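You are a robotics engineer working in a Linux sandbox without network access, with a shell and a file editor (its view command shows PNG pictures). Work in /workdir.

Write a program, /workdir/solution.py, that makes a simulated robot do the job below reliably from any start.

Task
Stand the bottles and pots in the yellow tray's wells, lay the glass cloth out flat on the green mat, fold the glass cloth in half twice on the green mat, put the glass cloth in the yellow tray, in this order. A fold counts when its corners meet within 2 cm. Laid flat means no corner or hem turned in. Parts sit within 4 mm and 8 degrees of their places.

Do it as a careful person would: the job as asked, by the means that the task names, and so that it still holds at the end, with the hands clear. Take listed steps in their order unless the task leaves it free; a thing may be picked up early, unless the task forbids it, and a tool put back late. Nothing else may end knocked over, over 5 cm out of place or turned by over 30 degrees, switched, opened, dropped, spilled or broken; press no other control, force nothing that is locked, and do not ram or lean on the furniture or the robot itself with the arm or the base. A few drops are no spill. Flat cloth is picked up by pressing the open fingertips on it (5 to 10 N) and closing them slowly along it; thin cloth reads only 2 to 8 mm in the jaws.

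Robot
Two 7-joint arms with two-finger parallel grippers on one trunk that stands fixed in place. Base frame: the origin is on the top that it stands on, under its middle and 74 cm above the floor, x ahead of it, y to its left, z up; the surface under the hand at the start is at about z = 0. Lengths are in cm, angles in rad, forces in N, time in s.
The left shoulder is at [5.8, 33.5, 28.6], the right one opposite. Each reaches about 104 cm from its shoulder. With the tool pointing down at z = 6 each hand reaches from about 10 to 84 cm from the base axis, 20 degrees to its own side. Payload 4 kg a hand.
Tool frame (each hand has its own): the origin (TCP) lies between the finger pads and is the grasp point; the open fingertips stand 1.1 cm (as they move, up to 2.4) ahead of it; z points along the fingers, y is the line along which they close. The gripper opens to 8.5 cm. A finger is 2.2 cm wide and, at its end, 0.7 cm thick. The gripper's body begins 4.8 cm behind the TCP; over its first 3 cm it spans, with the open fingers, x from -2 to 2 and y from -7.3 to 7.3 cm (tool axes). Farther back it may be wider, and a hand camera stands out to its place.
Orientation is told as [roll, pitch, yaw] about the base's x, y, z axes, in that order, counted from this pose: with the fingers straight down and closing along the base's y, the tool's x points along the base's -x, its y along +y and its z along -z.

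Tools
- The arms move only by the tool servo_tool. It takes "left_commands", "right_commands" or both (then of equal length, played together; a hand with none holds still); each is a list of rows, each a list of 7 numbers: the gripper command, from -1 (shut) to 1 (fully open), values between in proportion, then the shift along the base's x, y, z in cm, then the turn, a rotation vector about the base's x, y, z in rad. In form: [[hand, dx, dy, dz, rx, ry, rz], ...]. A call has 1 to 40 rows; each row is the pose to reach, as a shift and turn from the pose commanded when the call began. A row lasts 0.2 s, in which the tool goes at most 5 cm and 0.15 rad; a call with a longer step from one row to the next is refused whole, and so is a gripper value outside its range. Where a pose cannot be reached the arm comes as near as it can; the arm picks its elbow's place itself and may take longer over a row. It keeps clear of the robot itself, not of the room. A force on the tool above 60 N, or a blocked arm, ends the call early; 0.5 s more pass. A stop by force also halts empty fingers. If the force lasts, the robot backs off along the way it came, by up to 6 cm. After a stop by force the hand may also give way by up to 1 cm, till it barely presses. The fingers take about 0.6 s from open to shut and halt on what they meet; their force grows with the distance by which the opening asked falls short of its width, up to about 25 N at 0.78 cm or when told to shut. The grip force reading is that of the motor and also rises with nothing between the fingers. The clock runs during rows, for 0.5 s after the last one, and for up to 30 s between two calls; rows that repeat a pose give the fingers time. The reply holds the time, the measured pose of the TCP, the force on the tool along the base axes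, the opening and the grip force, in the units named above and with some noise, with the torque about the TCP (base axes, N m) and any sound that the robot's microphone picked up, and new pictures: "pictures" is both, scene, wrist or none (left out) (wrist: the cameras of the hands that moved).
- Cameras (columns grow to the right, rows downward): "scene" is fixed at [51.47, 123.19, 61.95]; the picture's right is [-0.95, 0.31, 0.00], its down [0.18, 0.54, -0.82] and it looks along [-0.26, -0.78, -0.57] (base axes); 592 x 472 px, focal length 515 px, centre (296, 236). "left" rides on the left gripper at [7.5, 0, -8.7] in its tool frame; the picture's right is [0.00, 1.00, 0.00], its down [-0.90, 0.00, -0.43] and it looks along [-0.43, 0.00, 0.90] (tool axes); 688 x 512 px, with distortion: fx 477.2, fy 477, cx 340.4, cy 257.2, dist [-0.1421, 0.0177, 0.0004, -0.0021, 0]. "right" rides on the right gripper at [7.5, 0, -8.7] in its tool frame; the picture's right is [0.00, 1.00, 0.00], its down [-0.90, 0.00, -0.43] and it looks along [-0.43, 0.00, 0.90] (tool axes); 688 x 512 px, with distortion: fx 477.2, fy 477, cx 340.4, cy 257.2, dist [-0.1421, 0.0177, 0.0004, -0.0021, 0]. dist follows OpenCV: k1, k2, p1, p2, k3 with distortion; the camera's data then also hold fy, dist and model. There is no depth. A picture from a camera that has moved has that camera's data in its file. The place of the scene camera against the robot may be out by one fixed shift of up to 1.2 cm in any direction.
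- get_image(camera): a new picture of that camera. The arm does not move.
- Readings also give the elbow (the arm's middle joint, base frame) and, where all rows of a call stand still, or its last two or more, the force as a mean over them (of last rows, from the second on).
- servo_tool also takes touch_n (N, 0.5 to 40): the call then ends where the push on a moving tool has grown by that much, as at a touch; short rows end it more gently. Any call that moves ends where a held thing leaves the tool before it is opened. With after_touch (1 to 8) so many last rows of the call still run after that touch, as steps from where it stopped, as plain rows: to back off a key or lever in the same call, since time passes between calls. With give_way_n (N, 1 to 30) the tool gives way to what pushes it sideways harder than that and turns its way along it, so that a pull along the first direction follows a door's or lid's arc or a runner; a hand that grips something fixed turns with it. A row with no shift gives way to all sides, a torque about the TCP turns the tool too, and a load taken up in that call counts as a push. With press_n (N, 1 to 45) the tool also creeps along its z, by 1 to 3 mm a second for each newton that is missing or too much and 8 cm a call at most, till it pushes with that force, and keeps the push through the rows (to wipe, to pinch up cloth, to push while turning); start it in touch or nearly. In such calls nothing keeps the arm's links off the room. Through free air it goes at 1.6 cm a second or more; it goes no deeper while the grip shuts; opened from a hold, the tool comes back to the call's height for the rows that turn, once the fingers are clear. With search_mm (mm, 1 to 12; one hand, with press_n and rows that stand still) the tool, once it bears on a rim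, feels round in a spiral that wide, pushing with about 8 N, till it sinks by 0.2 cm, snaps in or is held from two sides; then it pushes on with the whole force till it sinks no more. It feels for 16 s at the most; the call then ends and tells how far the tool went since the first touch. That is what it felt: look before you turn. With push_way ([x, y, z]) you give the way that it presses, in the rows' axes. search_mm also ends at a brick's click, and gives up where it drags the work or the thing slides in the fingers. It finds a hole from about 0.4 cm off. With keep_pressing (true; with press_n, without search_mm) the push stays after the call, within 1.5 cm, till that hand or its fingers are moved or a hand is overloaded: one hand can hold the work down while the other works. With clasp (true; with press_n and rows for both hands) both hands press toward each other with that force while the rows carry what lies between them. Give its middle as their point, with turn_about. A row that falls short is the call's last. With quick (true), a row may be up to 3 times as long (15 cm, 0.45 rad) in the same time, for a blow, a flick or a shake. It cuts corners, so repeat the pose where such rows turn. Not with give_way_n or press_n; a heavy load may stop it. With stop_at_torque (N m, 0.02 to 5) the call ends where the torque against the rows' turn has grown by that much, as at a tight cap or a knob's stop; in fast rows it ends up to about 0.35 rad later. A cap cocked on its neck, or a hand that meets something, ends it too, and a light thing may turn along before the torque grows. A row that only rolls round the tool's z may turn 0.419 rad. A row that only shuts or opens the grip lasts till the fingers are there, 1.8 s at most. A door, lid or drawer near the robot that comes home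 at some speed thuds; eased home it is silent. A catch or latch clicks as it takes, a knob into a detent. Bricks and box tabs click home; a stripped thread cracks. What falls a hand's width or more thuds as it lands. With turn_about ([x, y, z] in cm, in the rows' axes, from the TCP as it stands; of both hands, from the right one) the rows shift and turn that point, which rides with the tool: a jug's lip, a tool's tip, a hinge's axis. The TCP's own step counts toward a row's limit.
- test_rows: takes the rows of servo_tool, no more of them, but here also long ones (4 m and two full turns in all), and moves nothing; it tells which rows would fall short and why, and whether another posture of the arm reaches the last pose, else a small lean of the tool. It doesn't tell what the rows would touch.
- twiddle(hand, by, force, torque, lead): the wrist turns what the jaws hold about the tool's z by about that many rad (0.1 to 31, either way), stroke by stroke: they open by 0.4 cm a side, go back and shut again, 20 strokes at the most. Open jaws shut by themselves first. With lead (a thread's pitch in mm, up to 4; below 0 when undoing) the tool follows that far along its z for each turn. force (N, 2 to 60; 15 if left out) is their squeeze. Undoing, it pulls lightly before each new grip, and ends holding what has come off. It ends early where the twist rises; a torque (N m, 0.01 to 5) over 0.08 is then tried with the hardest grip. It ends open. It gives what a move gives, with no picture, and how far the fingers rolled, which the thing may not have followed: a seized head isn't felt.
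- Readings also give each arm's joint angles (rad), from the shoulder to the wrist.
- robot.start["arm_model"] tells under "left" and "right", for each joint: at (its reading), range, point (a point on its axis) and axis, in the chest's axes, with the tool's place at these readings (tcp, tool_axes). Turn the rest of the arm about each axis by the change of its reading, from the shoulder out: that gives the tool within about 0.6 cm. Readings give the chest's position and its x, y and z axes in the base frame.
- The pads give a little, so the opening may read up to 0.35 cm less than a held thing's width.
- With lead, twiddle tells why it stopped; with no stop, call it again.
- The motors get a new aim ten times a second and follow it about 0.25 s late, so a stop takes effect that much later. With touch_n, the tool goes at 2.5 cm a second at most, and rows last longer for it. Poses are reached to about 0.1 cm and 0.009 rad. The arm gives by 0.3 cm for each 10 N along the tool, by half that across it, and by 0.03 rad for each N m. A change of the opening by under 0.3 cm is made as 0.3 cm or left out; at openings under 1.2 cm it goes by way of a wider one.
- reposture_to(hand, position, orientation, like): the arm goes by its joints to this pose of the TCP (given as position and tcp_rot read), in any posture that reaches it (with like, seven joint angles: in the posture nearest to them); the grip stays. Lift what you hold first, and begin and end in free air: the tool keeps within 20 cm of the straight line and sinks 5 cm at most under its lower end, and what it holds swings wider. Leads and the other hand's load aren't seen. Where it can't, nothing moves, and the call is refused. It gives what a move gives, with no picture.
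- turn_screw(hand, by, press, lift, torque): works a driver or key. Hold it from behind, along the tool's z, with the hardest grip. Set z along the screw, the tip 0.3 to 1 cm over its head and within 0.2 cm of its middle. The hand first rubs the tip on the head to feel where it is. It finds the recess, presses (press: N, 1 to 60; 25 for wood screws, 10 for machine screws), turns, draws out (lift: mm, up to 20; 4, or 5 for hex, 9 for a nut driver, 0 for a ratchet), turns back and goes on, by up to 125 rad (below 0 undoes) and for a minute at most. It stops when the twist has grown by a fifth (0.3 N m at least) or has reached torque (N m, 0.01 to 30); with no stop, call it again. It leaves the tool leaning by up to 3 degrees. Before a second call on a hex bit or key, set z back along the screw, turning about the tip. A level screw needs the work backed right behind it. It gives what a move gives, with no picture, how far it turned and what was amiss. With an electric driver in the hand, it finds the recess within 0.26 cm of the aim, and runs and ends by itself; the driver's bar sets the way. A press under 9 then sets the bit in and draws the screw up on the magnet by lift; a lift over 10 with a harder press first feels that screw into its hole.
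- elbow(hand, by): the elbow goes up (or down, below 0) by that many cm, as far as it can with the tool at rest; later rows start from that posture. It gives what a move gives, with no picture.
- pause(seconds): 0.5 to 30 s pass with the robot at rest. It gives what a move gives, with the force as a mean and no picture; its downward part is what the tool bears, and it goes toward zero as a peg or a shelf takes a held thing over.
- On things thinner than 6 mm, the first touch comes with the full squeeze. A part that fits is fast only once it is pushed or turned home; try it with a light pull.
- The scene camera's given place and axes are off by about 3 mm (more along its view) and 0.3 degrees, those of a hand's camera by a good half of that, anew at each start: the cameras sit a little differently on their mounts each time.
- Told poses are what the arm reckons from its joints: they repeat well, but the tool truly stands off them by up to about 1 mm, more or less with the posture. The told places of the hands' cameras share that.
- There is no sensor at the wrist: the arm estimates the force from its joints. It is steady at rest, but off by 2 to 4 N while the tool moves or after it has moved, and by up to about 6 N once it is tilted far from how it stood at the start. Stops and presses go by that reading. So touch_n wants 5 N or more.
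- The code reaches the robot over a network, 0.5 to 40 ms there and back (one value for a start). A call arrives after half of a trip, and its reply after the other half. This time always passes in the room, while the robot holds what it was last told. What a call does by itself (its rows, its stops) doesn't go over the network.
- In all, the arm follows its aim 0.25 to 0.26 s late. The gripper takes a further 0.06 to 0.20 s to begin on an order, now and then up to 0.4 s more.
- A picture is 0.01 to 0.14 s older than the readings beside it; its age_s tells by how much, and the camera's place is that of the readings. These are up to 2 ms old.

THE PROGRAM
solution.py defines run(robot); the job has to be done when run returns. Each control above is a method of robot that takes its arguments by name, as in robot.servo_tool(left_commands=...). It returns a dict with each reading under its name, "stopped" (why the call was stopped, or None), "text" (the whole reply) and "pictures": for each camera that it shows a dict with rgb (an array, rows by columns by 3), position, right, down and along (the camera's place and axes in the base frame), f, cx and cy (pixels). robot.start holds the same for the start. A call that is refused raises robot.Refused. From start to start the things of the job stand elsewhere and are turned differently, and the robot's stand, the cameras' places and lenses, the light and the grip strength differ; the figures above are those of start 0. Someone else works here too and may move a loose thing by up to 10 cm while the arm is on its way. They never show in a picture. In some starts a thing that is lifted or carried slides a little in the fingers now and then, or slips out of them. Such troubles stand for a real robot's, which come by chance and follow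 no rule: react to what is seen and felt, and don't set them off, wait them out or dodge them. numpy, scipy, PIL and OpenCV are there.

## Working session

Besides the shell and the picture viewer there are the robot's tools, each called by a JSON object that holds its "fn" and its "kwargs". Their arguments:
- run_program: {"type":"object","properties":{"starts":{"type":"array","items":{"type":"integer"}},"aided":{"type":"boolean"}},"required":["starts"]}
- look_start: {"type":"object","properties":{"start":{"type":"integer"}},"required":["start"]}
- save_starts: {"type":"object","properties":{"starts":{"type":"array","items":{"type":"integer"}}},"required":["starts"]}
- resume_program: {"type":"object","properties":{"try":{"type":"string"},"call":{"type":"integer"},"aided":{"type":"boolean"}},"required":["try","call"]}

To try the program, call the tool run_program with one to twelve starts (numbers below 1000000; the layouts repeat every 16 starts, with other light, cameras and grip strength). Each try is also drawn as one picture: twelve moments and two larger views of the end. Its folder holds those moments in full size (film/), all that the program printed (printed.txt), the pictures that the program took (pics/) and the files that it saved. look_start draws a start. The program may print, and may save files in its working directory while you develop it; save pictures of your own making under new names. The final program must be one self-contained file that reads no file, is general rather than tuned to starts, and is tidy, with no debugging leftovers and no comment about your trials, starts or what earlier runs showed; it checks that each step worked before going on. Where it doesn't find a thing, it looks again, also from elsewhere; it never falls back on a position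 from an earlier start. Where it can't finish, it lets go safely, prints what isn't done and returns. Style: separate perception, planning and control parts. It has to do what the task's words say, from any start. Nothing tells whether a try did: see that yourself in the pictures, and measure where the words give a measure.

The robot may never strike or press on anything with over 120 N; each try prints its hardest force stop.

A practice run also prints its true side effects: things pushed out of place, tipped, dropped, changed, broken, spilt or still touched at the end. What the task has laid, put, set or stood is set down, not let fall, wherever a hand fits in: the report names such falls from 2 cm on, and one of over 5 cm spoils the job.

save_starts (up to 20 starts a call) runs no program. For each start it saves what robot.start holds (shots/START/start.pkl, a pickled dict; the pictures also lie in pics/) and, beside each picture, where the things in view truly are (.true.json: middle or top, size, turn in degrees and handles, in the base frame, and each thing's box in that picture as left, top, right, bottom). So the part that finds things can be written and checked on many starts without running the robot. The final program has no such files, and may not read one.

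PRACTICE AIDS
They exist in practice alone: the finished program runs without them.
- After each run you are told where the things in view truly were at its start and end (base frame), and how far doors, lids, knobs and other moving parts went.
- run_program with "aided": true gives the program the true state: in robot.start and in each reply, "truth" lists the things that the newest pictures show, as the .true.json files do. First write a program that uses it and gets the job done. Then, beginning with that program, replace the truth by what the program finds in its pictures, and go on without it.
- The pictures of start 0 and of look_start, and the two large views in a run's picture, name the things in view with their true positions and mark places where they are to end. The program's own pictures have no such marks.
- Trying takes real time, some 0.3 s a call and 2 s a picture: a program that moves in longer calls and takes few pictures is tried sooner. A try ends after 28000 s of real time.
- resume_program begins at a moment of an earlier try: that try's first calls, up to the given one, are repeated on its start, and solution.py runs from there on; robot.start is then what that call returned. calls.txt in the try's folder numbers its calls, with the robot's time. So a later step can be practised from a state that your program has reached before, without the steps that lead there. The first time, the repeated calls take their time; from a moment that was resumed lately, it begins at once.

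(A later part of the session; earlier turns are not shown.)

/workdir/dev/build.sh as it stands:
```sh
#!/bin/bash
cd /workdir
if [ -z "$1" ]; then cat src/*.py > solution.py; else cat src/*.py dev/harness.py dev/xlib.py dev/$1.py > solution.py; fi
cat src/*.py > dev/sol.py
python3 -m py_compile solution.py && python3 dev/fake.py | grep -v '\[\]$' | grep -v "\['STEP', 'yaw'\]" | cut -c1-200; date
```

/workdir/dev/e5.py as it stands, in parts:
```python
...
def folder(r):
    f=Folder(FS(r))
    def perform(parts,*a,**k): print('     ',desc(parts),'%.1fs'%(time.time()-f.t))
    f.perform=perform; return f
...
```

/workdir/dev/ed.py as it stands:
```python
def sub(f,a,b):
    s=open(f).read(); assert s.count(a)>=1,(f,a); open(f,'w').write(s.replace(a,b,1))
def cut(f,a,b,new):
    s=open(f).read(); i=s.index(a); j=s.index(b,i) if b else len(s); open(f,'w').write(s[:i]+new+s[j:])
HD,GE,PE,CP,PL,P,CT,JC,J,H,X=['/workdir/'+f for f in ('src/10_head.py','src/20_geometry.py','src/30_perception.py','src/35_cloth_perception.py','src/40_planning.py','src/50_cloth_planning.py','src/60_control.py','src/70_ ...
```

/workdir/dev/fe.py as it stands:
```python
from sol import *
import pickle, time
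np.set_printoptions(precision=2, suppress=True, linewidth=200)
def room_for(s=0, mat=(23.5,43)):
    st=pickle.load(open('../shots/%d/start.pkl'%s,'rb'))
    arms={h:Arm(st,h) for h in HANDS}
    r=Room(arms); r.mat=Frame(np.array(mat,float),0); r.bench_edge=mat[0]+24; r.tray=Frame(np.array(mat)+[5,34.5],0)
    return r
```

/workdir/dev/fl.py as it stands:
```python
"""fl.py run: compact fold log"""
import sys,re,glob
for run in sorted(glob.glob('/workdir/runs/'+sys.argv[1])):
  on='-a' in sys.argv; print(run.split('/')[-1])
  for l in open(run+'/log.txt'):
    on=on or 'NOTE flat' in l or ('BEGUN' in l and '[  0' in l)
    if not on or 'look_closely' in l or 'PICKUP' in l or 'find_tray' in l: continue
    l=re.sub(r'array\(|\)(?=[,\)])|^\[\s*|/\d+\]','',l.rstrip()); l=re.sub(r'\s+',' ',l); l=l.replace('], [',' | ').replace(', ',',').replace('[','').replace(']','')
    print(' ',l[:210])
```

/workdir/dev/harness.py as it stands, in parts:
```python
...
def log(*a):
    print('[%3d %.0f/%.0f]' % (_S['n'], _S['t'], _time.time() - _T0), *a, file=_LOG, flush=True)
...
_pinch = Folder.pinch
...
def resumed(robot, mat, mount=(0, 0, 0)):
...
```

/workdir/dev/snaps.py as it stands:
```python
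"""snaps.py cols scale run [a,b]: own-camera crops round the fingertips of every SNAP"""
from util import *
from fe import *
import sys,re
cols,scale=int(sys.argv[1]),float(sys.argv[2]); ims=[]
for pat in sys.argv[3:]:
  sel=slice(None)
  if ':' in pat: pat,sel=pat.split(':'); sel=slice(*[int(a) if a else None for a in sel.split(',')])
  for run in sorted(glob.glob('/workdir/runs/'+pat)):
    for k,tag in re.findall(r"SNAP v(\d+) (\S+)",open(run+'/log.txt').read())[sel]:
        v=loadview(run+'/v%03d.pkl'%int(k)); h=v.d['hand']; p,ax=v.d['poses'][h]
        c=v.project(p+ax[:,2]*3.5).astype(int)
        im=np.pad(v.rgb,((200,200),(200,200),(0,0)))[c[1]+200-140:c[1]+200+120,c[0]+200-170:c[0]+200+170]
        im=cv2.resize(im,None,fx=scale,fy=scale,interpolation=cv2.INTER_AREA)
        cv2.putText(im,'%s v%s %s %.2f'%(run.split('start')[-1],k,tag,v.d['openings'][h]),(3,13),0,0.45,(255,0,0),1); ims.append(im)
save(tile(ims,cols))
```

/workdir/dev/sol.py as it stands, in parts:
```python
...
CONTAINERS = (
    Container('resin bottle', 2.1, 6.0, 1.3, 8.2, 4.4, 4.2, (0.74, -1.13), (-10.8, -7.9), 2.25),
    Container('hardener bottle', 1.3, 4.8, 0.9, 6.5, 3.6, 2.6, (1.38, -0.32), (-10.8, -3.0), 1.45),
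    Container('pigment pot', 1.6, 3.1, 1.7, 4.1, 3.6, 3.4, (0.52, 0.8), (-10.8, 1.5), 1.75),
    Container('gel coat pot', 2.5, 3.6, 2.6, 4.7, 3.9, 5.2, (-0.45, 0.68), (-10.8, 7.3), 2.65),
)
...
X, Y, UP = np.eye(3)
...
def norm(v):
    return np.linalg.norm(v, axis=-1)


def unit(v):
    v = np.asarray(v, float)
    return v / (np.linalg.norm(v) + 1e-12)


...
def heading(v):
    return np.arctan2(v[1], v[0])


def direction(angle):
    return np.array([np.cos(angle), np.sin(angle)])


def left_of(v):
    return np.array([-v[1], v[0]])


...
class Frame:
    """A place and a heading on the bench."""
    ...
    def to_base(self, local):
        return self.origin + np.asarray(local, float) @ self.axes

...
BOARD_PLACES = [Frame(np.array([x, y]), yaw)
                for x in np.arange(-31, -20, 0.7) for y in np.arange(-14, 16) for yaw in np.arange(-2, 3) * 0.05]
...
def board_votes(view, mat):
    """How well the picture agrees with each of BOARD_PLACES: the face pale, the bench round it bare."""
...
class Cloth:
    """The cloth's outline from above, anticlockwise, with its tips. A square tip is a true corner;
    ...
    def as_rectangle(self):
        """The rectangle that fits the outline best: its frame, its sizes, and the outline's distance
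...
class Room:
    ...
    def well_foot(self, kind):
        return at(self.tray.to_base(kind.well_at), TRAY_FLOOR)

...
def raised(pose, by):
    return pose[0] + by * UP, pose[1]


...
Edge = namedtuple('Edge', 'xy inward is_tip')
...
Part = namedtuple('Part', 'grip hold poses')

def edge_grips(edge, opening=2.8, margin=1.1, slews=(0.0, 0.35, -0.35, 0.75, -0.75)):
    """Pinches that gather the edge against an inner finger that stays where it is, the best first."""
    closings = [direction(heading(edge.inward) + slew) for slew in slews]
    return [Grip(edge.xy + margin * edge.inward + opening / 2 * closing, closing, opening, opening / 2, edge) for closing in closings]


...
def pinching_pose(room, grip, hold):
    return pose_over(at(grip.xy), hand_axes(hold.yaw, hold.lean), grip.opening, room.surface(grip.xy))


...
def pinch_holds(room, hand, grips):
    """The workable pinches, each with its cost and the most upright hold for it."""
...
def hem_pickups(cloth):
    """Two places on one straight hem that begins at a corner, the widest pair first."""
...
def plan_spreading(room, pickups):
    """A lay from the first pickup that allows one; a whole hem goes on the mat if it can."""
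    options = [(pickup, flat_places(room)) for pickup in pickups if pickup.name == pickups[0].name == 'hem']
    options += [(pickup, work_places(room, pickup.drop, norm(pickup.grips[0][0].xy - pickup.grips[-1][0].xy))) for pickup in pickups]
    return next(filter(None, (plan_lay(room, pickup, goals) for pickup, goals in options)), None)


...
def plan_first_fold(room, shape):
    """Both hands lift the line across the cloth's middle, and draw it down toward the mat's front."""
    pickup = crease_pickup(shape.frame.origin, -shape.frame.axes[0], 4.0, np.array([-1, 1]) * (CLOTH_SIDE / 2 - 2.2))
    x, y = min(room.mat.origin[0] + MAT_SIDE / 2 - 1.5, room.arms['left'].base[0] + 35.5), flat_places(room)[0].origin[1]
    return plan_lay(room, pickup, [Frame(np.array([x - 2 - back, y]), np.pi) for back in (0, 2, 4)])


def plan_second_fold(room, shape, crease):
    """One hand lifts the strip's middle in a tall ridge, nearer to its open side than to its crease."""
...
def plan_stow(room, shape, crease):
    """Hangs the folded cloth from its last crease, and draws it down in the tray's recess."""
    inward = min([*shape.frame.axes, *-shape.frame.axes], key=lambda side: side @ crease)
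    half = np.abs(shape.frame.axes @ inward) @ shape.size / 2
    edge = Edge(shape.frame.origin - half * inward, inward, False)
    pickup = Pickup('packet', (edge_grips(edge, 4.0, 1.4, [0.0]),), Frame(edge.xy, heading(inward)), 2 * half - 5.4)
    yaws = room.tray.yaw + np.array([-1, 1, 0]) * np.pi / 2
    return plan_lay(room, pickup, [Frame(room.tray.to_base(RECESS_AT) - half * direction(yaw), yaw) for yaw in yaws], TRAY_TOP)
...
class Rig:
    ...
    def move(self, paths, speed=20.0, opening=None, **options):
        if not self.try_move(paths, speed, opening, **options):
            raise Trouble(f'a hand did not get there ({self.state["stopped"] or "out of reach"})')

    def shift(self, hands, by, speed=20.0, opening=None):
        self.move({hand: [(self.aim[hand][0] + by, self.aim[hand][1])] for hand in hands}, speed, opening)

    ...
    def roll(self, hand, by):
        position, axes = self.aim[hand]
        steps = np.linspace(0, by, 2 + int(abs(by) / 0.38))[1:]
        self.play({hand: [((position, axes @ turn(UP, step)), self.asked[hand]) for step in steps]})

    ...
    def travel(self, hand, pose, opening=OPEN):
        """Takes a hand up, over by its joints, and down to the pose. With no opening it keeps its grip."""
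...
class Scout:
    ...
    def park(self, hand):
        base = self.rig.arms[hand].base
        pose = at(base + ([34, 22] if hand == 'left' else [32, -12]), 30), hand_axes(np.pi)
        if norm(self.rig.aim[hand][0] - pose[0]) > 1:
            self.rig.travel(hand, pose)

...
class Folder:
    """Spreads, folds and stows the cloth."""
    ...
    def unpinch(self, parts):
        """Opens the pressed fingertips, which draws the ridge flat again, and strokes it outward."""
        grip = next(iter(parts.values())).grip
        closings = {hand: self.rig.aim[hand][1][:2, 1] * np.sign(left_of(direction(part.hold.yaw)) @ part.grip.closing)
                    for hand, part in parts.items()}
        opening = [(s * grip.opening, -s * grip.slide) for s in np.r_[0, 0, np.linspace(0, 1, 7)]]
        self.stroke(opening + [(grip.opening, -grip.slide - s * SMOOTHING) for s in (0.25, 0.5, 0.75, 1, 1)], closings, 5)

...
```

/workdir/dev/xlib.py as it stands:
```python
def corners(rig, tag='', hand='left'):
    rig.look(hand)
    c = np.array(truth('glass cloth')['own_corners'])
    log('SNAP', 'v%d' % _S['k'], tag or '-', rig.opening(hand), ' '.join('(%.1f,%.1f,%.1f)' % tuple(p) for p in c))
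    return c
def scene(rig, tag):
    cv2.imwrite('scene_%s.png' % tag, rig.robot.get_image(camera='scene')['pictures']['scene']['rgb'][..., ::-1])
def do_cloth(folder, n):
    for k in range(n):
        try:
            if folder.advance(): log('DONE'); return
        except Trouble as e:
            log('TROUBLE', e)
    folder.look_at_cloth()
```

```bash
cd /workdir/dev; cat > e7.py <<'EOF'
from fe import *
MATS=[(23.5,43),(23.5,38),(23.5,33),(18.5,38)]
def mk(mat):
    r=room_for(0,mat)
    r.board_votes[[i for i, p in enumerate(BOARD_PLACES) if abs(p.origin[0] + 26.1) < .3 and p.origin[1] == 2 and p.yaw == 0][0]] = 1
    for k in CONTAINERS: r.standing[k]=r.well_foot(k)
    return r
def rect(centre,yaw,size=(31.2,31.2)):
    c=Frame(np.array(centre,float),yaw).to_base(np.array(size)/2*[(-1,-1),(1,-1),(1,1),(-1,1)])
    b=np.vstack([np.linspace(c[i],c[(i+1)%4],200,endpoint=False) for i in range(4)])
    return Cloth(b,np.ones(len(b),bool))
def show(name,plan,t):
    if not plan: print('  ',name,'NONE %.1fs'%(time.time()-t)); return
    print('  ',name,plan[1].origin,'%.2f'%plan[1].yaw,{h[0]:'%s c%.2f lean%.2f end%s'%(p.grip.xy,heading(p.grip.closing),p.hold.lean,p.poses[-1][1][:2,2]) for h,p in plan[0].items()},'%.1fs'%(time.time()-t))
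if __name__=='__main__':
  for mat in MATS:
    r=mk(mat); print(mat)
    r.cloth=c=rect((30,mat[1]-35),0.3); t=time.time(); p=plan_spreading(r,hem_pickups(c)); show('hem',p,t)
    r.cloth=c=rect(p[1].to_base((15.6,0)),0.05); t=time.time(); p2=plan_spreading(r,hem_pickups(c)); show('again',p2,t)
    t=time.time(); p=plan_first_fold(r,c.as_rectangle()); show('f1',p,t)
    if not p: continue
    r.cloth=c=rect(p[1].to_base((5.8,0)),0.03,(15.8,31.4)); t=time.time(); p=plan_second_fold(r,c.as_rectangle(),-direction(p[1].yaw)); show('f2',p,t)
    if not p: continue
    r.cloth=c=rect(p[1].to_base((3.8,0)),0.03,(15.8,15.9)); t=time.time(); p=plan_stow(r,c.as_rectangle(),-direction(p[1].yaw)); show('stow',p,t)
EOF
python3 e7.py
```

```text
(23.5, 43)
   hem [12.6 39. ] 0.00 {'r': '[20.87 -9.3 ] c1.09 lean0.00 end[-0.17  0.17]', 'l': '[11.92 16.46] c-1.24 lean-0.60 end[-0.25 -0.01]'} 3.1s
   again [12.6 39. ] 0.00 {'r': '[15.08 24.49] c0.84 lean-0.25 end[-0.17  0.17]', 'l': '[13.69 52.12] c-0.74 lean-0.25 end[-0.17 -0.17]'} 3.8s
   f1 [39.52 39.  ] 3.14 {'l': '[27.53 52.38] c-3.09 lean0.00 end[-0.48 -0.  ]', 'r': '[28.87 25.62] c-3.09 lean0.00 end[-0.47  0.28]'} 0.4s
   f2 [34.02 48.  ] -1.57 {'l': '[31.82 38.94] c-1.54 lean0.00 end[ 0.   -0.48]'} 0.1s
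   stow [32.1  85.45] -1.57 {'l': '[33.88 48.75] c-1.54 lean0.00 end[0. 0.]'} 0.1s
(23.5, 38)
   hem [12.6 36.5] 0.00 {'r': '[ 20.87 -14.3 ] c1.09 lean-0.25 end[0. 0.]', 'l': '[12.7  12.13] c-0.49 lean0.25 end[-0.17 -0.17]'} 3.0s
   again [12.6 36.5] 0.00 {'r': '[15.08 21.99] c0.84 lean0.00 end[0. 0.]', 'l': '[13.69 49.62] c-0.74 lean-0.25 end[-0.17 -0.17]'} 2.0s
   f1 [39.52 36.5 ] 3.14 {'l': '[27.53 49.88] c-3.09 lean0.00 end[-0.48  0.  ]', 'r': '[28.87 23.12] c-3.09 lean0.00 end[-0.47  0.28]'} 0.4s
   f2 [34.02 43.  ] -1.57 {'l': '[31.82 36.44] c-1.54 lean0.00 end[ 0.   -0.48]'} 0.1s
   stow [32.1  80.45] -1.57 {'l': '[33.88 43.75] c-1.54 lean0.00 end[0. 0.]'} 0.1s
(23.5, 33)
   hem [12.6 34. ] 0.00 {'r': '[ 20.41 -19.15] c1.44 lean-0.25 end[0. 0.]', 'l': '[12.7   7.13] c-0.49 lean0.00 end[-0.17 -0.17]'} 2.6s
   again [12.6 34. ] 0.00 {'r': '[15.08 19.49] c0.84 lean0.00 end[0. 0.]', 'l': '[13.69 47.12] c-0.74 lean-0.45 end[-0.17 -0.17]'} 1.5s
   f1 [39.52 34.  ] 3.14 {'l': '[27.53 47.38] c-3.09 lean0.00 end[-0.48 -0.  ]', 'r': '[28.87 20.62] c-3.09 lean0.00 end[-0.47  0.28]'} 0.4s
   f2 [34.02 38.  ] -1.57 {'l': '[31.82 33.94] c-1.54 lean0.00 end[ 0.   -0.48]'} 0.1s
   stow [32.1  75.45] -1.57 {'l': '[33.88 38.75] c-1.54 lean0.00 end[0. 0.]'} 0.1s
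(18.5, 38)
   hem [12.52 36.5 ] 0.00 {'r': '[ 20.87 -14.3 ] c1.09 lean-0.25 end[0. 0.]', 'l': '[12.7  12.13] c-0.49 lean0.25 end[-0.17 -0.17]'} 3.2s
   again [12.52 36.5 ] 0.00 {'r': '[14.99 21.99] c0.84 lean0.00 end[0. 0.]', 'l': '[13.61 49.62] c-0.74 lean-0.25 end[-0.17 -0.17]'} 2.1s
   f1 [35.8 36.5] 3.14 {'l': '[27.45 49.88] c-3.09 lean0.00 end[-0.48 -0.  ]', 'r': '[28.79 23.12] c-3.09 lean0.00 end[-0.47  0.28]'} 0.4s
   f2 [29.8 43. ] -1.57 {'l': '[28.1  36.44] c-1.54 lean-0.25 end[ 0.   -0.48]'} 0.1s
   stow [27.1  80.45] -1.57 {'l': '[29.66 43.75] c-1.54 lean0.00 end[0. 0.]'} 0.1s
```

{"fn": "resume_program", "kwargs": {"try": "014_start5", "call": 159, "aided": true}}

```text
start 5: the program ran to its end; ended at 344 s after 20 calls; force stops 0; side effects: none; picture: runs/023_start5/film.png
truly, at the start (base frame, cm): resin bottle middle [16.9, 12.1, 4.1], turned 111.0 degrees; hardener bottle middle [8.8, 62.7, 3.3], turned -131.0 degrees; pigment pot middle [7.8, 10.8, 2.1], turned -74.0 degrees; gel coat pot middle [6.8, 78.8, 2.4], turned 139.0 degrees; glass cloth middle [30.2, 3.5, 1.7], its own corners [[26.4, 1.2, 2.8], [26.2, 9.3, 1.5], [26.7, 8.5, 1.8], [39.9, -8.0, 0.1]], 28% lying open; green mat top [23.5, 38.0, 0.3], turned -90.0 degrees; yellow tray top [32.1, 72.5, 0.4], turned -90.0 degrees; shackle pack middle [28.5, -20.0, 0.8], turned 5.0 degrees; yellow tray middle [28.5, 72.5, 1.2], turned 90.0 degrees; brown mailer right inner wall middle [32.0, -31.6, 0.2], turned to 0.0 degrees (shut 90.0, open 0.0)
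truly, at the end (base frame, cm): resin bottle middle [17.6, 65.0, 4.5], turned -115.0 degrees; hardener bottle middle [17.7, 69.9, 3.7], turned -116.0 degrees; pigment pot middle [17.7, 74.4, 2.5], turned 24.0 degrees; gel coat pot middle [17.7, 80.1, 2.8], turned 124.0 degrees; glass cloth middle [29.3, 35.2, 0.4], its own corners [[15.6, 51.3, 2.0], [45.0, 48.8, 0.5], [42.7, 18.4, 0.4], [13.0, 21.8, 0.4]], 98% lying open; green mat top [23.5, 38.0, 0.3], turned -90.0 degrees; yellow tray top [32.1, 72.6, 0.4], turned -91.0 degrees; yellow tray middle [28.5, 72.7, 1.2], turned 89.0 degrees; shackle pack middle [28.5, -20.0, 0.8], turned 5.0 degrees
truly, parts that move: brown mailer right inner wall turns from 90 (shut) to 0 (open) degrees: 0 at the start, 0 to 0 on the way, 0 at the end; brown mailer right wall top turns from 90 (shut) to 0 (open) degrees: 0 at the start, 0 to 0 on the way, 0 at the end; brown mailer right front ear turns from 90 (shut) to 0 (open) degrees: -0 at the start, -0 to -0 on the way, -0 at the end; brown mailer right outer wall turns from 90 (shut) to 0 (open) degrees: -0 at the start, -0 to -0 on the way, -0 at the end; brown mailer right back ear turns from 90 (shut) to 0 (open) degrees: 0 at the start, 0 to 0 on the way, 0 at the end; brown mailer front wall turns from 90 (shut) to 0 (open) degrees: 0 at the start, 0 to 0 on the way, 0 at the end; brown mailer right lid wing turns from 90 (shut) to 0 (open) degrees: 0 at the start, 0 to 0 on the way, 0 at the end; brown mailer back wall turns from 90 (shut) to 0 (open) degrees: -0 at the start, -0 to -0 on the way, -0 at the end
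```

```bash
cd /workdir/dev; python3 fl.py 023_start5; python3 snaps.py 4 0.9 023_start5
```

```text
023_start5
  0 313 BEGUN
  3 316 look_at_cloth () -> cloth ('v1',990,1,'(F(29. 35.35 -0.109,31.58 31.48,1.00,1.18)',(0.99,15.6,51.3,2.1 | 45.2,48.6,2.2 | 43.1,17.8,0.4 | 12.7,22.4,0.4)
  3 316 PERFORM {'right': ('41.49 19.71','(3.79,0.00)','41.43 -6.07 3.1 ','0. 0.','left': ('43.45 47.27','(-3.92,0.00)','41.46 19.45 3.1 ','0. 0.')}
  14 341 PINCH 0.0,0.26
  15 341 SNAP v4 pinched-r 0.0 40.47 21. 4.3  (0.97,15.6,51.3,2.0 | 44.0,47.3,2.4 | 42.7,18.4,0.4 | 13.0,21.8,0.4)
  16 341 SNAP v5 pinched-l 0.26 41.78 46.64 4.4  (0.97,15.6,51.3,2.0 | 44.0,47.3,2.4 | 42.7,18.4,0.4 | 13.0,21.8,0.4)
  19 344 SNAP v6 risen-r 2.4 40.52 21.01 9.33 (0.98,15.6,51.3,2.0 | 45.0,48.8,0.5 | 42.7,18.4,0.4 | 13.0,21.8,0.4)
  20 344 SNAP v7 risen-l 2.43 41.82 46.59 9.45 (0.98,15.6,51.3,2.0 | 45.0,48.8,0.5 | 42.7,18.4,0.4 | 13.0,21.8,0.4)
  20 344 Traceback (most recent call last):
   File "solution.py",line 1866,in run
   folder.spread(cloth)
   ~~~~~~~~~~~~~^^^^^^^
   File "solution.py",line 1662,in spread
   self.perform(plan_spreading(self.room,pickups,14)
   ~~~~~~~~~~~~^^^^^^^^^^^^^^^^^^^^^^^^^^^^^^^^^^^^^^^^
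   File "solution.py",line 1788,in _spy_perform
   return _perform(self,plan,*a,**k)
   File "solution.py",line 1646,in perform
   self.pinch(parts)
   ~~~~~~~~~~^^^^^^^
   File "solution.py",line 1792,in _spy_pinch
   try: _pinch(self,parts)
   ~~~~~~^^^^^^^^^^^^^
   File "solution.py",line 1613,in pinch
   raise Trouble('the cloth is not in the fingers')
  <run_path>.Trouble: the cloth is not in the fingers
  
```

View /tmp/m.png

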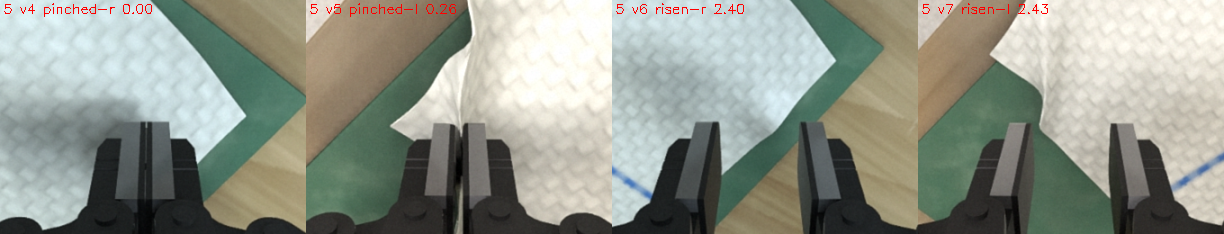

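```bash
cd /workdir/dev; cat > x4.py <<'EOF'
def run(robot):
    try:
        scout = resumed(robot, (23.5, 38), (0.1, 0.13, -0.45)); folder = Folder(scout); rig = scout.rig; room = scout.room
        c = corners(rig, 'start')[:, :2]
        def edge(c, i, j, s, slew):
            if s == 0: return Edge(c[i], unit(c.mean(0) - c[i]), True), 0.0
            u = unit(c[j] - c[i]); n = left_of(u) * np.sign(left_of(u) @ (c.mean(0) - c[i]))
            return Edge(c[i] + s * (c[j] - c[i]), n, False), slew
        for hand, spec in [('right', (2, 3, 0, 0)), ('right', (3, 2, 0, 0)), ('right', (2, 3, 0.35, 0)), ('right', (2, 3, 0.65, 0.75)),
                           ('left', (2, 1, 0.3, 0)), ('left', (2, 1, 0.55, 0.75)), ('left', (2, 1, 0.75, -0.75)), ('left', (1, 0, 0.3, 0)), ('left', (1, 0, 0.6, 0.75))]:
            if hand == 'left' and rig.aim['right'][0][1] > -20: scout.park('right')
            for opening in (2.8, 3.6, 4.4, 5.2, 6):
                e, slew = edge(c, *spec)
                holds = sorted(pinch_holds(room, hand, edge_grips(e, opening, 1.1, [slew])), key=lambda h: h[0])
                if not holds: log('NOHOLD', spec); break
                _, grip, hold = holds[0]; parts = {hand: Part(grip, hold, [])}
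                pose = pinching_pose(room, grip, hold)
                if rig.aim[hand][0][2] > 12 or norm(rig.aim[hand][0] - pose[0]) > 7: rig.travel(hand, raised(pose, 3), opening)
                rig.move({hand: [raised(pose, 0.5)]}, speed=6, opening=opening)
                try:
                    _pinch(folder, parts); ok = rig.opening(hand)
                except Trouble: ok = 0
                if ok:
                    corners(rig, 'held', hand)
                    rig.shift([hand], -1.7 * UP, speed=5); folder.unpinch(parts); rig.shift([hand], 4 * UP)
                c0 = c; c3 = corners(rig, 'after' if ok else 'missed', hand); c = c3[:, :2]
                log('NOTE', hand, spec, opening, hold.lean, 'ok', ok, 'moved', norm(c - c0), 'sides', norm(c - np.roll(c, 1, 0)), 'z', c3[:, 2])
                if ok: break
    except Exception:
        log(_tb.format_exc())
EOF
./build.sh x4
```

```text
unused: ['begin', 'do_cloth', 'scene']
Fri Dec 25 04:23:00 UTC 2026
```

{"fn": "resume_program", "kwargs": {"try": "014_start5", "call": 159, "aided": true}}

```text
start 5: the program ran to its end; ended at 505 s after 125 calls; force stops 0; side effects: none; picture: runs/024_start5/film.png
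truly, at the start (base frame, cm): resin bottle middle [16.9, 12.1, 4.1], turned 111.0 degrees; hardener bottle middle [8.8, 62.7, 3.3], turned -131.0 degrees; pigment pot middle [7.8, 10.8, 2.1], turned -74.0 degrees; gel coat pot middle [6.8, 78.8, 2.4], turned 139.0 degrees; glass cloth middle [30.2, 3.5, 1.7], its own corners [[26.4, 1.2, 2.8], [26.2, 9.3, 1.5], [26.7, 8.5, 1.8], [39.9, -8.0, 0.1]], 28% lying open; green mat top [23.5, 38.0, 0.3], turned -90.0 degrees; yellow tray top [32.1, 72.5, 0.4], turned -90.0 degrees; shackle pack middle [28.5, -20.0, 0.8], turned 5.0 degrees; yellow tray middle [28.5, 72.5, 1.2], turned 90.0 degrees; brown mailer right inner wall middle [32.0, -31.6, 0.2], turned to 0.0 degrees (shut 90.0, open 0.0)
truly, at the end (base frame, cm): resin bottle middle [17.6, 65.0, 4.5], turned -115.0 degrees; hardener bottle middle [17.7, 69.9, 3.7], turned -116.0 degrees; pigment pot middle [17.7, 74.4, 2.5], turned 24.0 degrees; gel coat pot middle [17.7, 80.1, 2.8], turned 124.0 degrees; glass cloth middle [33.5, 31.2, 0.4], its own corners [[21.3, 48.5, 1.2], [50.4, 43.7, 0.1], [46.4, 13.9, 0.4], [16.2, 18.3, 0.4]], 96% lying open; green mat top [23.5, 38.0, 0.3], turned -90.0 degrees; yellow tray top [32.1, 72.6, 0.4], turned -91.0 degrees; yellow tray middle [28.5, 72.7, 1.2], turned 89.0 degrees; brown mailer right front ear middle [40.4, -39.6, 0.2], turned to -0.0 degrees (shut 90.0, open 0.0); brown mailer front wall middle [40.5, -51.0, 0.2], turned to 0.0 degrees (shut 90.0, open 0.0); brown mailer middle [32.0, -51.0, 0.2], turned 90.0 degrees; brown mailer right outer wall middle [32.0, -38.5, 0.2], turned to -0.0 degrees (shut 90.0, open 0.0); brown mailer right wall top middle [32.0, -35.0, 0.2], turned to 0.0 degrees (shut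 90.0, open 0.0); brown mailer right inner wall middle [32.0, -31.6, 0.2], turned to 0.0 degrees (shut 90.0, open 0.0); brown mailer right back ear middle [23.6, -39.6, 0.2], turned to 0.0 degrees (shut 90.0, open 0.0); brown mailer back wall middle [23.4, -51.0, 0.2], turned to -0.0 degrees (shut 90.0, open 0.0)
truly, parts that move: brown mailer right inner wall turns from 90 (shut) to 0 (open) degrees: 0 at the start, 0 to 0 on the way, 0 at the end; brown mailer right wall top turns from 90 (shut) to 0 (open) degrees: 0 at the start, 0 to 0 on the way, 0 at the end; brown mailer right front ear turns from 90 (shut) to 0 (open) degrees: -0 at the start, -0 to -0 on the way, -0 at the end; brown mailer right outer wall turns from 90 (shut) to 0 (open) degrees: -0 at the start, -0 to -0 on the way, -0 at the end; brown mailer right back ear turns from 90 (shut) to 0 (open) degrees: 0 at the start, 0 to 0 on the way, 0 at the end; brown mailer front wall turns from 90 (shut) to 0 (open) degrees: 0 at the start, 0 to 0 on the way, 0 at the end; brown mailer right lid wing turns from 90 (shut) to 0 (open) degrees: 0 at the start, 0 to 0 on the way, 0 at the end; brown mailer back wall turns from 90 (shut) to 0 (open) degrees: -0 at the start, -0 to -0 on the way, -0 at the end
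```

```bash
cd /workdir/dev; python3 fl.py 024_start5 | grep -v SNAP; python3 snaps.py 6 0.65 024_start5:1,
```

```text
024_start5
  0 313 BEGUN
  7 323 NOTE right (2,3,0,0) 2.8 0.0 ok 0 moved 0.22 0.58 0.2 0.98 sides 29.71 29.95 30.2 30.2  z 1.9 2.3 0.4 0.4
  15 334 NOTE right (2,3,0,0) 3.6 0.0 ok 0.19 moved 2.47 2.33 2.78 2.72 sides 29.79 30.21 30.15 30.75 z 1.8 1.8 0.3 0.4
  27 353 NOTE right (3,2,0,0) 2.8 0.0 ok 0.19 moved 1.56 2.39 2.55 2.8  sides 30.31 29.99 30.08 31.37 z 1.9 2.3 0.1 0.4
  39 370 NOTE right (2,3,0.35,0) 2.8 0.0 ok 0.16 moved 0.54 1.61 2.19 1.14 sides 30.05 29.89 30.17 31.12 z 1.8 2.3 0.1 0.4
  46 382 NOTE right (2,3,0.65,0.75) 2.8 0.0 ok 0 moved 0.22 0.91 2.01 0.5  sides 30.01 30.13 30.44 30.01 z 1.7 2.3 0.5 0.4
  54 393 NOTE right (2,3,0.65,0.75) 3.6 0.0 ok 0.19 moved 1.08 0.76 0.61 1.94 sides 30.36 30.17 30.27 28.84 z 1.6 2.3 0.4 0.2
  70 421 NOTE left (2,1,0.3,0) 2.8 0.0 ok 0.19 moved 1.87 1.97 2.42 0.82 sides 30.22 30.22 29.67 30.43 z 1.6 1.8 0.5 0.1
  81 436 NOTE left (2,1,0.55,0.75) 2.8 0.0 ok 0.19 moved 0.89 1.02 2.35 2.12 sides 30.34 30.32 29.2 30.55 z 1.6 1.9 0.5 0.1
  89 450 NOTE left (2,1,0.75,-0.75) 2.8 0.0 ok 0 moved 0.63 0.14 0.1 0.1  sides 30.52 29.84 29.41 30.58 z 1.6 1.8 0.5 0.1
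  97 460 NOTE left (2,1,0.75,-0.75) 3.6 0.0 ok 0.13 moved 1.84 3. 1.17 0.6  sides 30.63 30.88 29.19 30.46 z  1.5 -0.2 0.4 0.1
  109 480 NOTE left (1,0,0.3,0) 2.8 0.0 ok 0.26 moved 0.45 3.11 2.48 1.53 sides 30.43 30.25 30.28 30.63 z  1.5 -0.5 0.5 0.2
  117 495 NOTE left (1,0,0.6,0.75) 2.8 0.0 ok 0 moved 1.57 0.2 0.22 0.81 sides 30.59 29.19 30.12 30.73 z  1.2 -0.9 0.5 0.4
  125 505 NOTE left (1,0,0.6,0.75) 3.6 0.0 ok 0.19 moved 1.44 1.75 1.7 1.  sides 30.63 29.49 30.07 30.52 z 1.2 0.1 0.4 0.4
```

View /tmp/m.png

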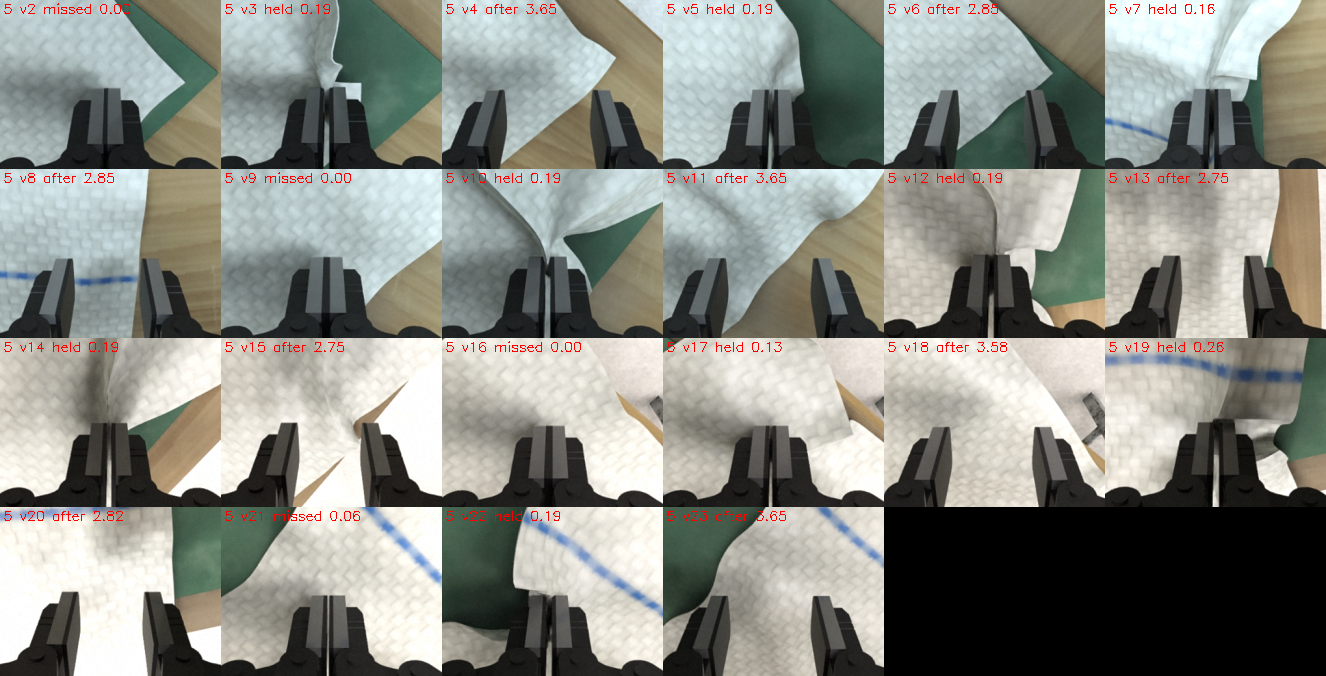

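```bash
cd /workdir/dev; python3 - <<'EOF'
from ed import *
sub(P,"opening=2.8, margin=1.1","opening=4.2, margin=1.1")
EOF
cat ../src/30_perception.py; grep -n "gel\|TROUBLE" ../runs/014_start3/log.txt | cut -c1-200 | head -20
```

```text
# ======================================================================================
# Perception
# ======================================================================================

# Colours are told as log(red / green) and log(blue / green), less those of the mat.
CLOTH_HUE = np.array([0.30, 0.17])
WOOD_HUE = np.array([0.44, -0.04])
USUAL_MAT_COLOUR = np.array([-0.28, -0.22, 4.75])


# Where the middle of the instruction board's foot may be, in the mat's frame.
BOARD_PLACES = [Frame(np.array([x, y]), yaw)
                for x in np.arange(-31, -20, 0.7) for y in np.arange(-14, 16) for yaw in np.arange(-2, 3) * 0.05]


class Grid:
    """A raster over the bench: rows run along x, columns along y."""

    def __init__(self, low, high, step):
        self.origin, self.step = np.array(low, float), step
        self.xy = np.stack(np.meshgrid(*[np.arange(a, b, step) for a, b in zip(low, high)], indexing='ij'), -1)

    @classmethod
    def around(cls, centre, reach, step):
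        return cls(np.asarray(centre) - reach, np.asarray(centre) + reach, step)

    def to_xy(self, pixel):
        return self.origin + np.asarray(pixel, float)[..., ::-1] * self.step

    def to_pixel(self, xy):
        return ((np.asarray(xy, float)[..., :2] - self.origin) / self.step)[..., ::-1]

    def disc(self, radius):
        n = 2 * int(round(radius / self.step)) + 1
        return cv2.getStructuringElement(cv2.MORPH_ELLIPSE, (n, n))

    def value_at(self, image, xy):
        col, row = np.moveaxis(np.round(self.to_pixel(xy)).astype(int), -1, 0)
        return image[np.clip(row, 0, image.shape[0] - 1), np.clip(col, 0, image.shape[1] - 1)]


class View:
    """One picture with its camera. It keeps track of the pixels that the robot itself hides."""

    def __init__(self, picture, mount_error=np.zeros(3)):
        self.rgb = np.ascontiguousarray(picture['rgb'], np.uint8)
        self.axes = nearest_rotation(np.array([picture[k] for k in ('right', 'down', 'along')], float))
        self.eye = np.array(picture['position'], float) + mount_error @ self.axes
        self.focal = np.array([picture['f'], picture.get('fy', picture['f'])], float)
        self.centre = np.array([picture['cx'], picture['cy']], float)
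        self.dist = np.array(picture.get('dist', np.zeros(5)), float)
        self.clear = np.ones(self.rgb.shape[:2], np.uint8)
        logs = np.log(cv2.GaussianBlur(self.rgb.astype(np.float32), (0, 0), 0.7) + 4)
        self.colour = np.dstack([logs[..., 0] - logs[..., 1], logs[..., 2] - logs[..., 1], logs[..., 1]])

    def project(self, points):
        c = (np.asarray(points, float) - self.eye) @ self.axes.T
        x, y = np.moveaxis(c[..., :2] / np.maximum(c[..., 2:], 1e-3), -1, 0)
        r2 = np.minimum(x * x + y * y, 1.6)
        k1, k2, p1, p2, k3 = self.dist[:5]
        scale = 1 + r2 * (k1 + r2 * (k2 + r2 * k3))
        bent = np.stack([x * scale + 2 * p1 * x * y + p2 * (r2 + 2 * x * x),
                         y * scale + 2 * p2 * x * y + p1 * (r2 + 2 * y * y)], -1)
        return np.clip(bent * self.focal + self.centre, -5000, 5000)

    def lift(self, xy, z_from, z_to):
        """Where the line of sight through a point at one height passes another height."""
        return self.eye[:2] + (xy - self.eye[:2]) * (self.eye[2] - z_to) / (self.eye[2] - z_from)

    def top_map(self, grid, z):
        """Hues and brightness on the level plane at z, and which cells of it are seen."""
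        pixel = self.project(np.dstack([grid.xy, np.full(grid.xy.shape[:2], z)])).astype(np.float32)
        colour = cv2.remap(self.colour, pixel, None, cv2.INTER_LINEAR, borderMode=cv2.BORDER_REPLICATE)
        return colour, cv2.remap(self.clear, pixel, None, cv2.INTER_NEAREST) > 0

    def hide(self, balls):
        """Marks as unseen what lies behind the balls (rows of x, y, z, radius)."""
        ring = np.linspace(0, 2 * np.pi, 12, endpoint=False)[:, None]
        for *centre, radius in balls:
            sight = centre - self.eye
            distance = norm(sight)
            if sight @ self.axes[2] < 0.4 * distance or distance < 1.3 * radius:
                continue
            across = unit(np.cross(sight, self.axes[1]))
            spokes = np.cos(ring) * across + np.sin(ring) * np.cross(sight / distance, across)
            rim = centre + 1.04 * radius / np.sqrt(1 - (radius / distance) ** 2) * spokes
            cv2.fillConvexPoly(self.clear, cv2.convexHull(np.round(self.project(rim)).astype(np.int32)), 0)

    def green_colour(self):
        """The mat's colour in this picture, if enough of it shows."""
        green = (self.clear > 0) & (self.colour[..., 0] < -0.15) & (self.colour[..., 1] < -0.04)
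        return np.median(self.colour[green], axis=0) if green.mean() > 0.03 else None

    def balance(self, mat_colour):
        """Takes the camera's colour cast out; what is blown out counts as white."""
        self.colour = (self.colour - mat_colour).astype(np.float32)
        self.colour[self.rgb[..., 1] > 247, :2] = CLOTH_HUE


def is_green(colour):
    return norm(colour[..., :2]) < 0.17


def is_yellow(colour):
    return (colour[..., 1] < -0.33) & (np.abs(colour[..., 0] - 0.48) < 0.2)


def woodiness(colour):
    """0 for the hue of white things, 1 for the hue of the bench."""
    span = WOOD_HUE - CLOTH_HUE
    return (colour[..., :2] - CLOTH_HUE) @ span / (span @ span)


def is_white(colour):
    return (norm(colour[..., :2] - CLOTH_HUE) < 0.16) & (colour[..., 2] > -0.7)


def is_wood(colour):
    return norm(colour[..., :2] - WOOD_HUE) < 0.13


def largest_patch(mask):
    count, labels, stats, _ = cv2.connectedComponentsWithStats(mask.astype(np.uint8))
    return labels == 1 + np.argmax(stats[1:, cv2.CC_STAT_AREA]) if count > 1 else mask


def border_of(patch, seen, grid):
    """Points on a patch's outer border, and whether each has a free view on both sides."""
    contour = max(cv2.findContours(patch.astype(np.uint8), cv2.RETR_EXTERNAL, cv2.CHAIN_APPROX_NONE)[0], key=len)
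    points = grid.to_xy(contour[:, 0])
    free = cv2.erode(seen.astype(np.uint8), grid.disc(0.5), borderValue=0)
    return points, grid.value_at(free, points) > 0


def find_rectangle(member, seen, grid, size, levels=(lambda xy: xy,)):
    """The frame of a rectangle of known size that a partly hidden patch fills, or None. For a thing
    with height, the levels take the patch's border to its foot and to its top."""
    patch = largest_patch(cv2.morphologyEx((member & seen).astype(np.uint8), cv2.MORPH_OPEN, grid.disc(0.25)))
    if patch.sum() * grid.step ** 2 < 0.25 * size[0] * size[1]:
        return None
    points, free = border_of(patch, seen, grid)
    votes = cv2.resize(np.where(patch, 1.0, -1.0 * seen).astype(np.float32), None, fx=0.25, fy=0.25,
                       interpolation=cv2.INTER_AREA)
    window = Grid.around((0, 0), norm(size) / 2, 4 * grid.step)
    best = (-np.inf, None)
    for yaw in np.arange(-np.pi / 2, np.pi / 2, 0.05):
        inside = box_distance(Frame(np.zeros(2), yaw).to_local(window.xy), size / 2) < 0
        _, score, _, where = cv2.minMaxLoc(cv2.filter2D(votes, -1, inside.astype(np.float32),
                                                        borderType=cv2.BORDER_CONSTANT))
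        best = max(best, (score, (*grid.to_xy(4 * np.array(where) + 1.5), yaw)), key=lambda item: item[0])

    def misfit(v):
        return np.min([box_distance(Frame(v[:2], v[2]).to_local(level(points[free])), size / 2) for level in levels], 0)

    if free.sum() * grid.step < size[1]:
        return None
    fit = least_squares(misfit, best[1], loss='cauchy', f_scale=0.25, x_scale=[1, 1, 0.05])
    return Frame(fit.x[:2], fit.x[2]) if np.mean(np.abs(fit.fun) < 0.5) > 0.5 else None


def find_mat(view):
    grid = Grid.around(view.eye[:2] - [15, 0], np.array([45, 55]), 0.2)
    colour, seen = view.top_map(grid, MAT_TOP)
    mat = find_rectangle(is_green(colour), seen, grid, np.array([MAT_SIDE, MAT_SIDE]))
    return mat and Frame(mat.origin, wrap(4 * mat.yaw) / 4)


def find_bench_edge(view, mat):
    """The x at which the bench ends beyond the mat."""
    grid = Grid(mat.origin + [MAT_SIDE / 2 + 0.5, -15], mat.origin + [MAT_SIDE / 2 + 15, 15], 0.1)
    colour, seen = view.top_map(grid, 0.0)
    hue = np.median(colour[..., :2], axis=1)
    off_bench = (norm(hue - np.median(hue[3:15], axis=0)) > 0.07) | (seen.mean(1) < 0.5)
    off_bench[:10] = False
    return grid.xy[np.argmax(off_bench) if off_bench.any() else -1, 0, 0]


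def board_votes(view, mat):
    """How well the picture agrees with each of BOARD_PLACES: the face pale, the bench round it bare."""
    local = Grid((-2.75, -BOARD_WIDTH / 2 - 3.5), (2, BOARD_WIDTH / 2 + 4), 1.0).xy.reshape(-1, 2)
    on_face = (local[:, 0] < 0) & (np.abs(local[:, 1]) < BOARD_WIDTH / 2)
    spots = np.array([mat.to_base(place.to_base(local)) for place in BOARD_PLACES])
    heights = np.broadcast_to(np.where(on_face, -local[:, 0] * np.tan(BOARD_SLOPE), 0), spots.shape[:2])
    pale = np.pad(np.where(is_wood(view.colour) | is_green(view.colour), -1, is_white(view.colour)) * view.clear.astype(int), 1)
    pixel = np.clip(np.round(view.project(np.dstack([spots, heights]))).astype(int) + 1, 0, np.array(pale.shape[::-1]) - 1)
    return pale[pixel[..., 1], pixel[..., 0]] @ np.where(on_face, 1, -1)


def circle_scores(view, grid, z, radius, bright):
    """How clearly (0 to 1) a level circle, bright or dark, shows round each cell. Of a bright
    one, a cap, the rim away from the camera counts most."""
    colour, seen = view.top_map(grid, z)
    shade = colour[..., 2] + colour[..., 1].clip(max=CLOTH_HUE[1]) if bright else -colour[..., 2]
    slope = np.stack(np.gradient(cv2.GaussianBlur(shade.astype(np.float32), (0, 0), max(0.04 / grid.step, 0.6)), grid.step), -1)
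    slope *= (seen / (norm(slope) + 1.0))[..., None]
    reach = int((radius + 0.2) / grid.step) + 1
    offset = np.stack(np.mgrid[-reach:reach + 1, -reach:reach + 1], -1) * grid.step
    outward = offset / (norm(offset)[..., None] + 1e-9)
    weight = np.exp(-0.5 * ((norm(offset) - radius) / max(0.05, 0.6 * grid.step)) ** 2)
    if bright:
        weight *= np.where(outward @ unit(grid.xy.mean((0, 1)) - view.eye[:2]) > -0.35, 1.0, 0.15)
    kernel = (-weight[..., None] * outward / weight.sum()).astype(np.float32)
    return sum(cv2.filter2D(slope[..., k].astype(np.float32), -1, kernel[..., k], borderType=cv2.BORDER_CONSTANT)
               for k in (0, 1))


def find_circle(view, guess, z, radius, bright, search):
    """The centre of a clear circle near the guess, or None."""
    grid = Grid.around(guess, radius + search + 0.3, 0.03)
    score = np.where(norm(grid.xy - guess) > search, -1, circle_scores(view, grid, z, radius, bright))
    peak = np.unravel_index(np.argmax(score), score.shape)
    if score[peak] < 0.36 or norm(grid.xy[peak] - guess) > search - 0.05:
        return None
    near = np.maximum(score - 0.93 * score[peak], 0) * (norm(grid.xy - grid.xy[peak]) < 0.2)
    return (grid.xy * near[..., None]).sum((0, 1)) / near.sum()


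def find_well(view, kind, guess, search=1.2):
    return find_circle(view, guess, TRAY_TOP - 0.05, kind.well_radius, False, search)


def find_cap(view, kind, guess, floor=0.0, search=1.2):
    centre = find_circle(view, guess, floor + kind.height - 0.05, kind.cap_radius - 0.03, True, search)
    if centre is None:
        return None
    colour, seen = view.top_map(Grid.around(centre, 0.55 * kind.cap_radius, 0.1), floor + kind.height)
    return centre if seen.mean() > 0.3 and is_white(colour)[seen].mean() > 0.8 else None


def find_tray(view):
    """The tray's frame; of the two ways round, that in which its recess shows where it should."""
    grid = Grid.around(view.eye[:2] - [15, 0], np.array([40, 45]), 0.15)
    colour, seen = view.top_map(grid, TRAY_TOP)
    yellow = cv2.morphologyEx(is_yellow(colour).astype(np.uint8), cv2.MORPH_CLOSE, grid.disc(0.6)) > 0
    tray = find_rectangle(yellow, seen, grid, TRAY_SIZE, (lambda xy: xy, lambda xy: view.lift(xy, TRAY_TOP, 0.1)))
    if tray is None or grid.value_at(seen, tray.to_base(Grid.around((0, 0), TRAY_SIZE / 2, 1.0).xy)).mean() < 0.75:
        return None

    def unevenness(frame):
        spots = frame.to_base([(-10.8, y) for y in np.arange(-9.5, 9.5, 0.15)])
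        values = grid.value_at(colour, spots)[grid.value_at(seen, spots)]
        return norm(np.diff(values[::3], axis=0)).mean() if len(values) > 20 else 0.03

    return max(tray, Frame(tray.origin, wrap(tray.yaw + np.pi)), key=unevenness)


def is_body(colour, kind):
    hue, want = colour[..., :2] - CLOTH_HUE, np.array(kind.hue)
    along = hue @ unit(want)
    return (along > 0.33 * norm(want) + 0.25 * (want[1] < 0)) & (np.abs(cross2(hue, unit(want))) < 0.27 * along)


def find_standing(view, kind, on_bench):
    """Where a container stands: a white cap of its size over a body of its colour."""
    grid = Grid.around(view.eye[:2] - [18, 0], np.array([34, 42]), 0.12)

    def share(test, z, radius):
        colour, seen = view.top_map(grid, z)
        disc = grid.disc(radius).astype(np.float32)
        return cv2.filter2D((test(colour) & seen).astype(np.float32), -1, disc / disc.sum())

    coloured = share(lambda colour: is_body(colour, kind), 0.3, kind.radius)
    likely = (share(is_white, kind.height, 0.75 * kind.cap_radius) > 0.85) & (coloured > 0.03) & on_bench(grid.xy)
    score = likely * (circle_scores(view, grid, kind.height, kind.cap_radius, True) + 0.3 * np.minimum(coloured, 0.3))
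    peak = np.unravel_index(np.argmax(score), score.shape)
    return find_cap(view, kind, grid.xy[peak], search=0.6) if score[peak] > 0.25 else None


def find_bare_spots(view, near, on_bench):
    """Spots with a hand's breadth of bare mat or bare bench round them, the nearest first."""
    grid = Grid.around(near, 27.0, 0.5)
    colour, seen = view.top_map(grid, MAT_TOP)
    seen &= on_bench(grid.xy)
    bare = sum(cv2.erode(cv2.medianBlur((kind & seen).astype(np.uint8), 3), grid.disc(4.5), borderValue=0)
               for kind in (is_green(colour), is_wood(colour)))
    return sorted(grid.xy[::6, ::6][bare[::6, ::6] > 0], key=lambda spot: norm(spot - near))


def mount_error_from(views, tray):
    """The shift of a hand camera on its mount (picture axes), from views of the wells taken
    from opposite sides, and the tray's frame that goes with it. None if the wells don't show."""
    sightings = [(view, kind, find_well(view, kind, tray.to_base(kind.well_at)))
                 for view in views for kind in CONTAINERS]
    sightings = [s for s in sightings if s[2] is not None]
    if min(sum(s[0] is view for s in sightings) for view in views) < 3:
        return None

    def misfit(v):
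        frame, errors = Frame(v[3:5], v[5]), [v[:3] * 0.1]
        for view, kind, centre in sightings:
            shift = v[:3] @ view.axes
            errors.append(view.lift(centre, TRAY_TOP, TRAY_TOP - shift[2]) + shift[:2] - frame.to_base(kind.well_at))
        return np.concatenate(errors)

    fit = least_squares(misfit, [0, 0, 0, *tray.origin, tray.yaw], loss='soft_l1', f_scale=0.05)
    return (fit.x[:3], Frame(fit.x[3:5], fit.x[5])) if np.abs(fit.fun[3:]).mean() < 0.08 else None


6:[ 25 53/91] take TROUBLE the resin bottle is no longer where it stood
7:[ 25 53/91] TROUBLE the resin bottle is no longer where it stood
10:[ 37 74/126] take TROUBLE the resin bottle is no longer where it stood
11:[ 37 74/126] TROUBLE the resin bottle is no longer where it stood
14:[ 51 101/165] take TROUBLE the resin bottle is no longer where it stood
15:[ 51 101/165] TROUBLE the resin bottle is no longer where it stood
20:[ 69 136/213] TROUBLE the left arm found no way (it found no way there; nothing moved)
39:[138 301/482] TROUBLE the gel coat pot is not to be seen
49:[159 355/566] TROUBLE the gel coat pot is not to be seen
59:[180 408/641] TROUBLE the gel coat pot is not to be seen
69:[201 465/723] TROUBLE the gel coat pot is not to be seen
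```

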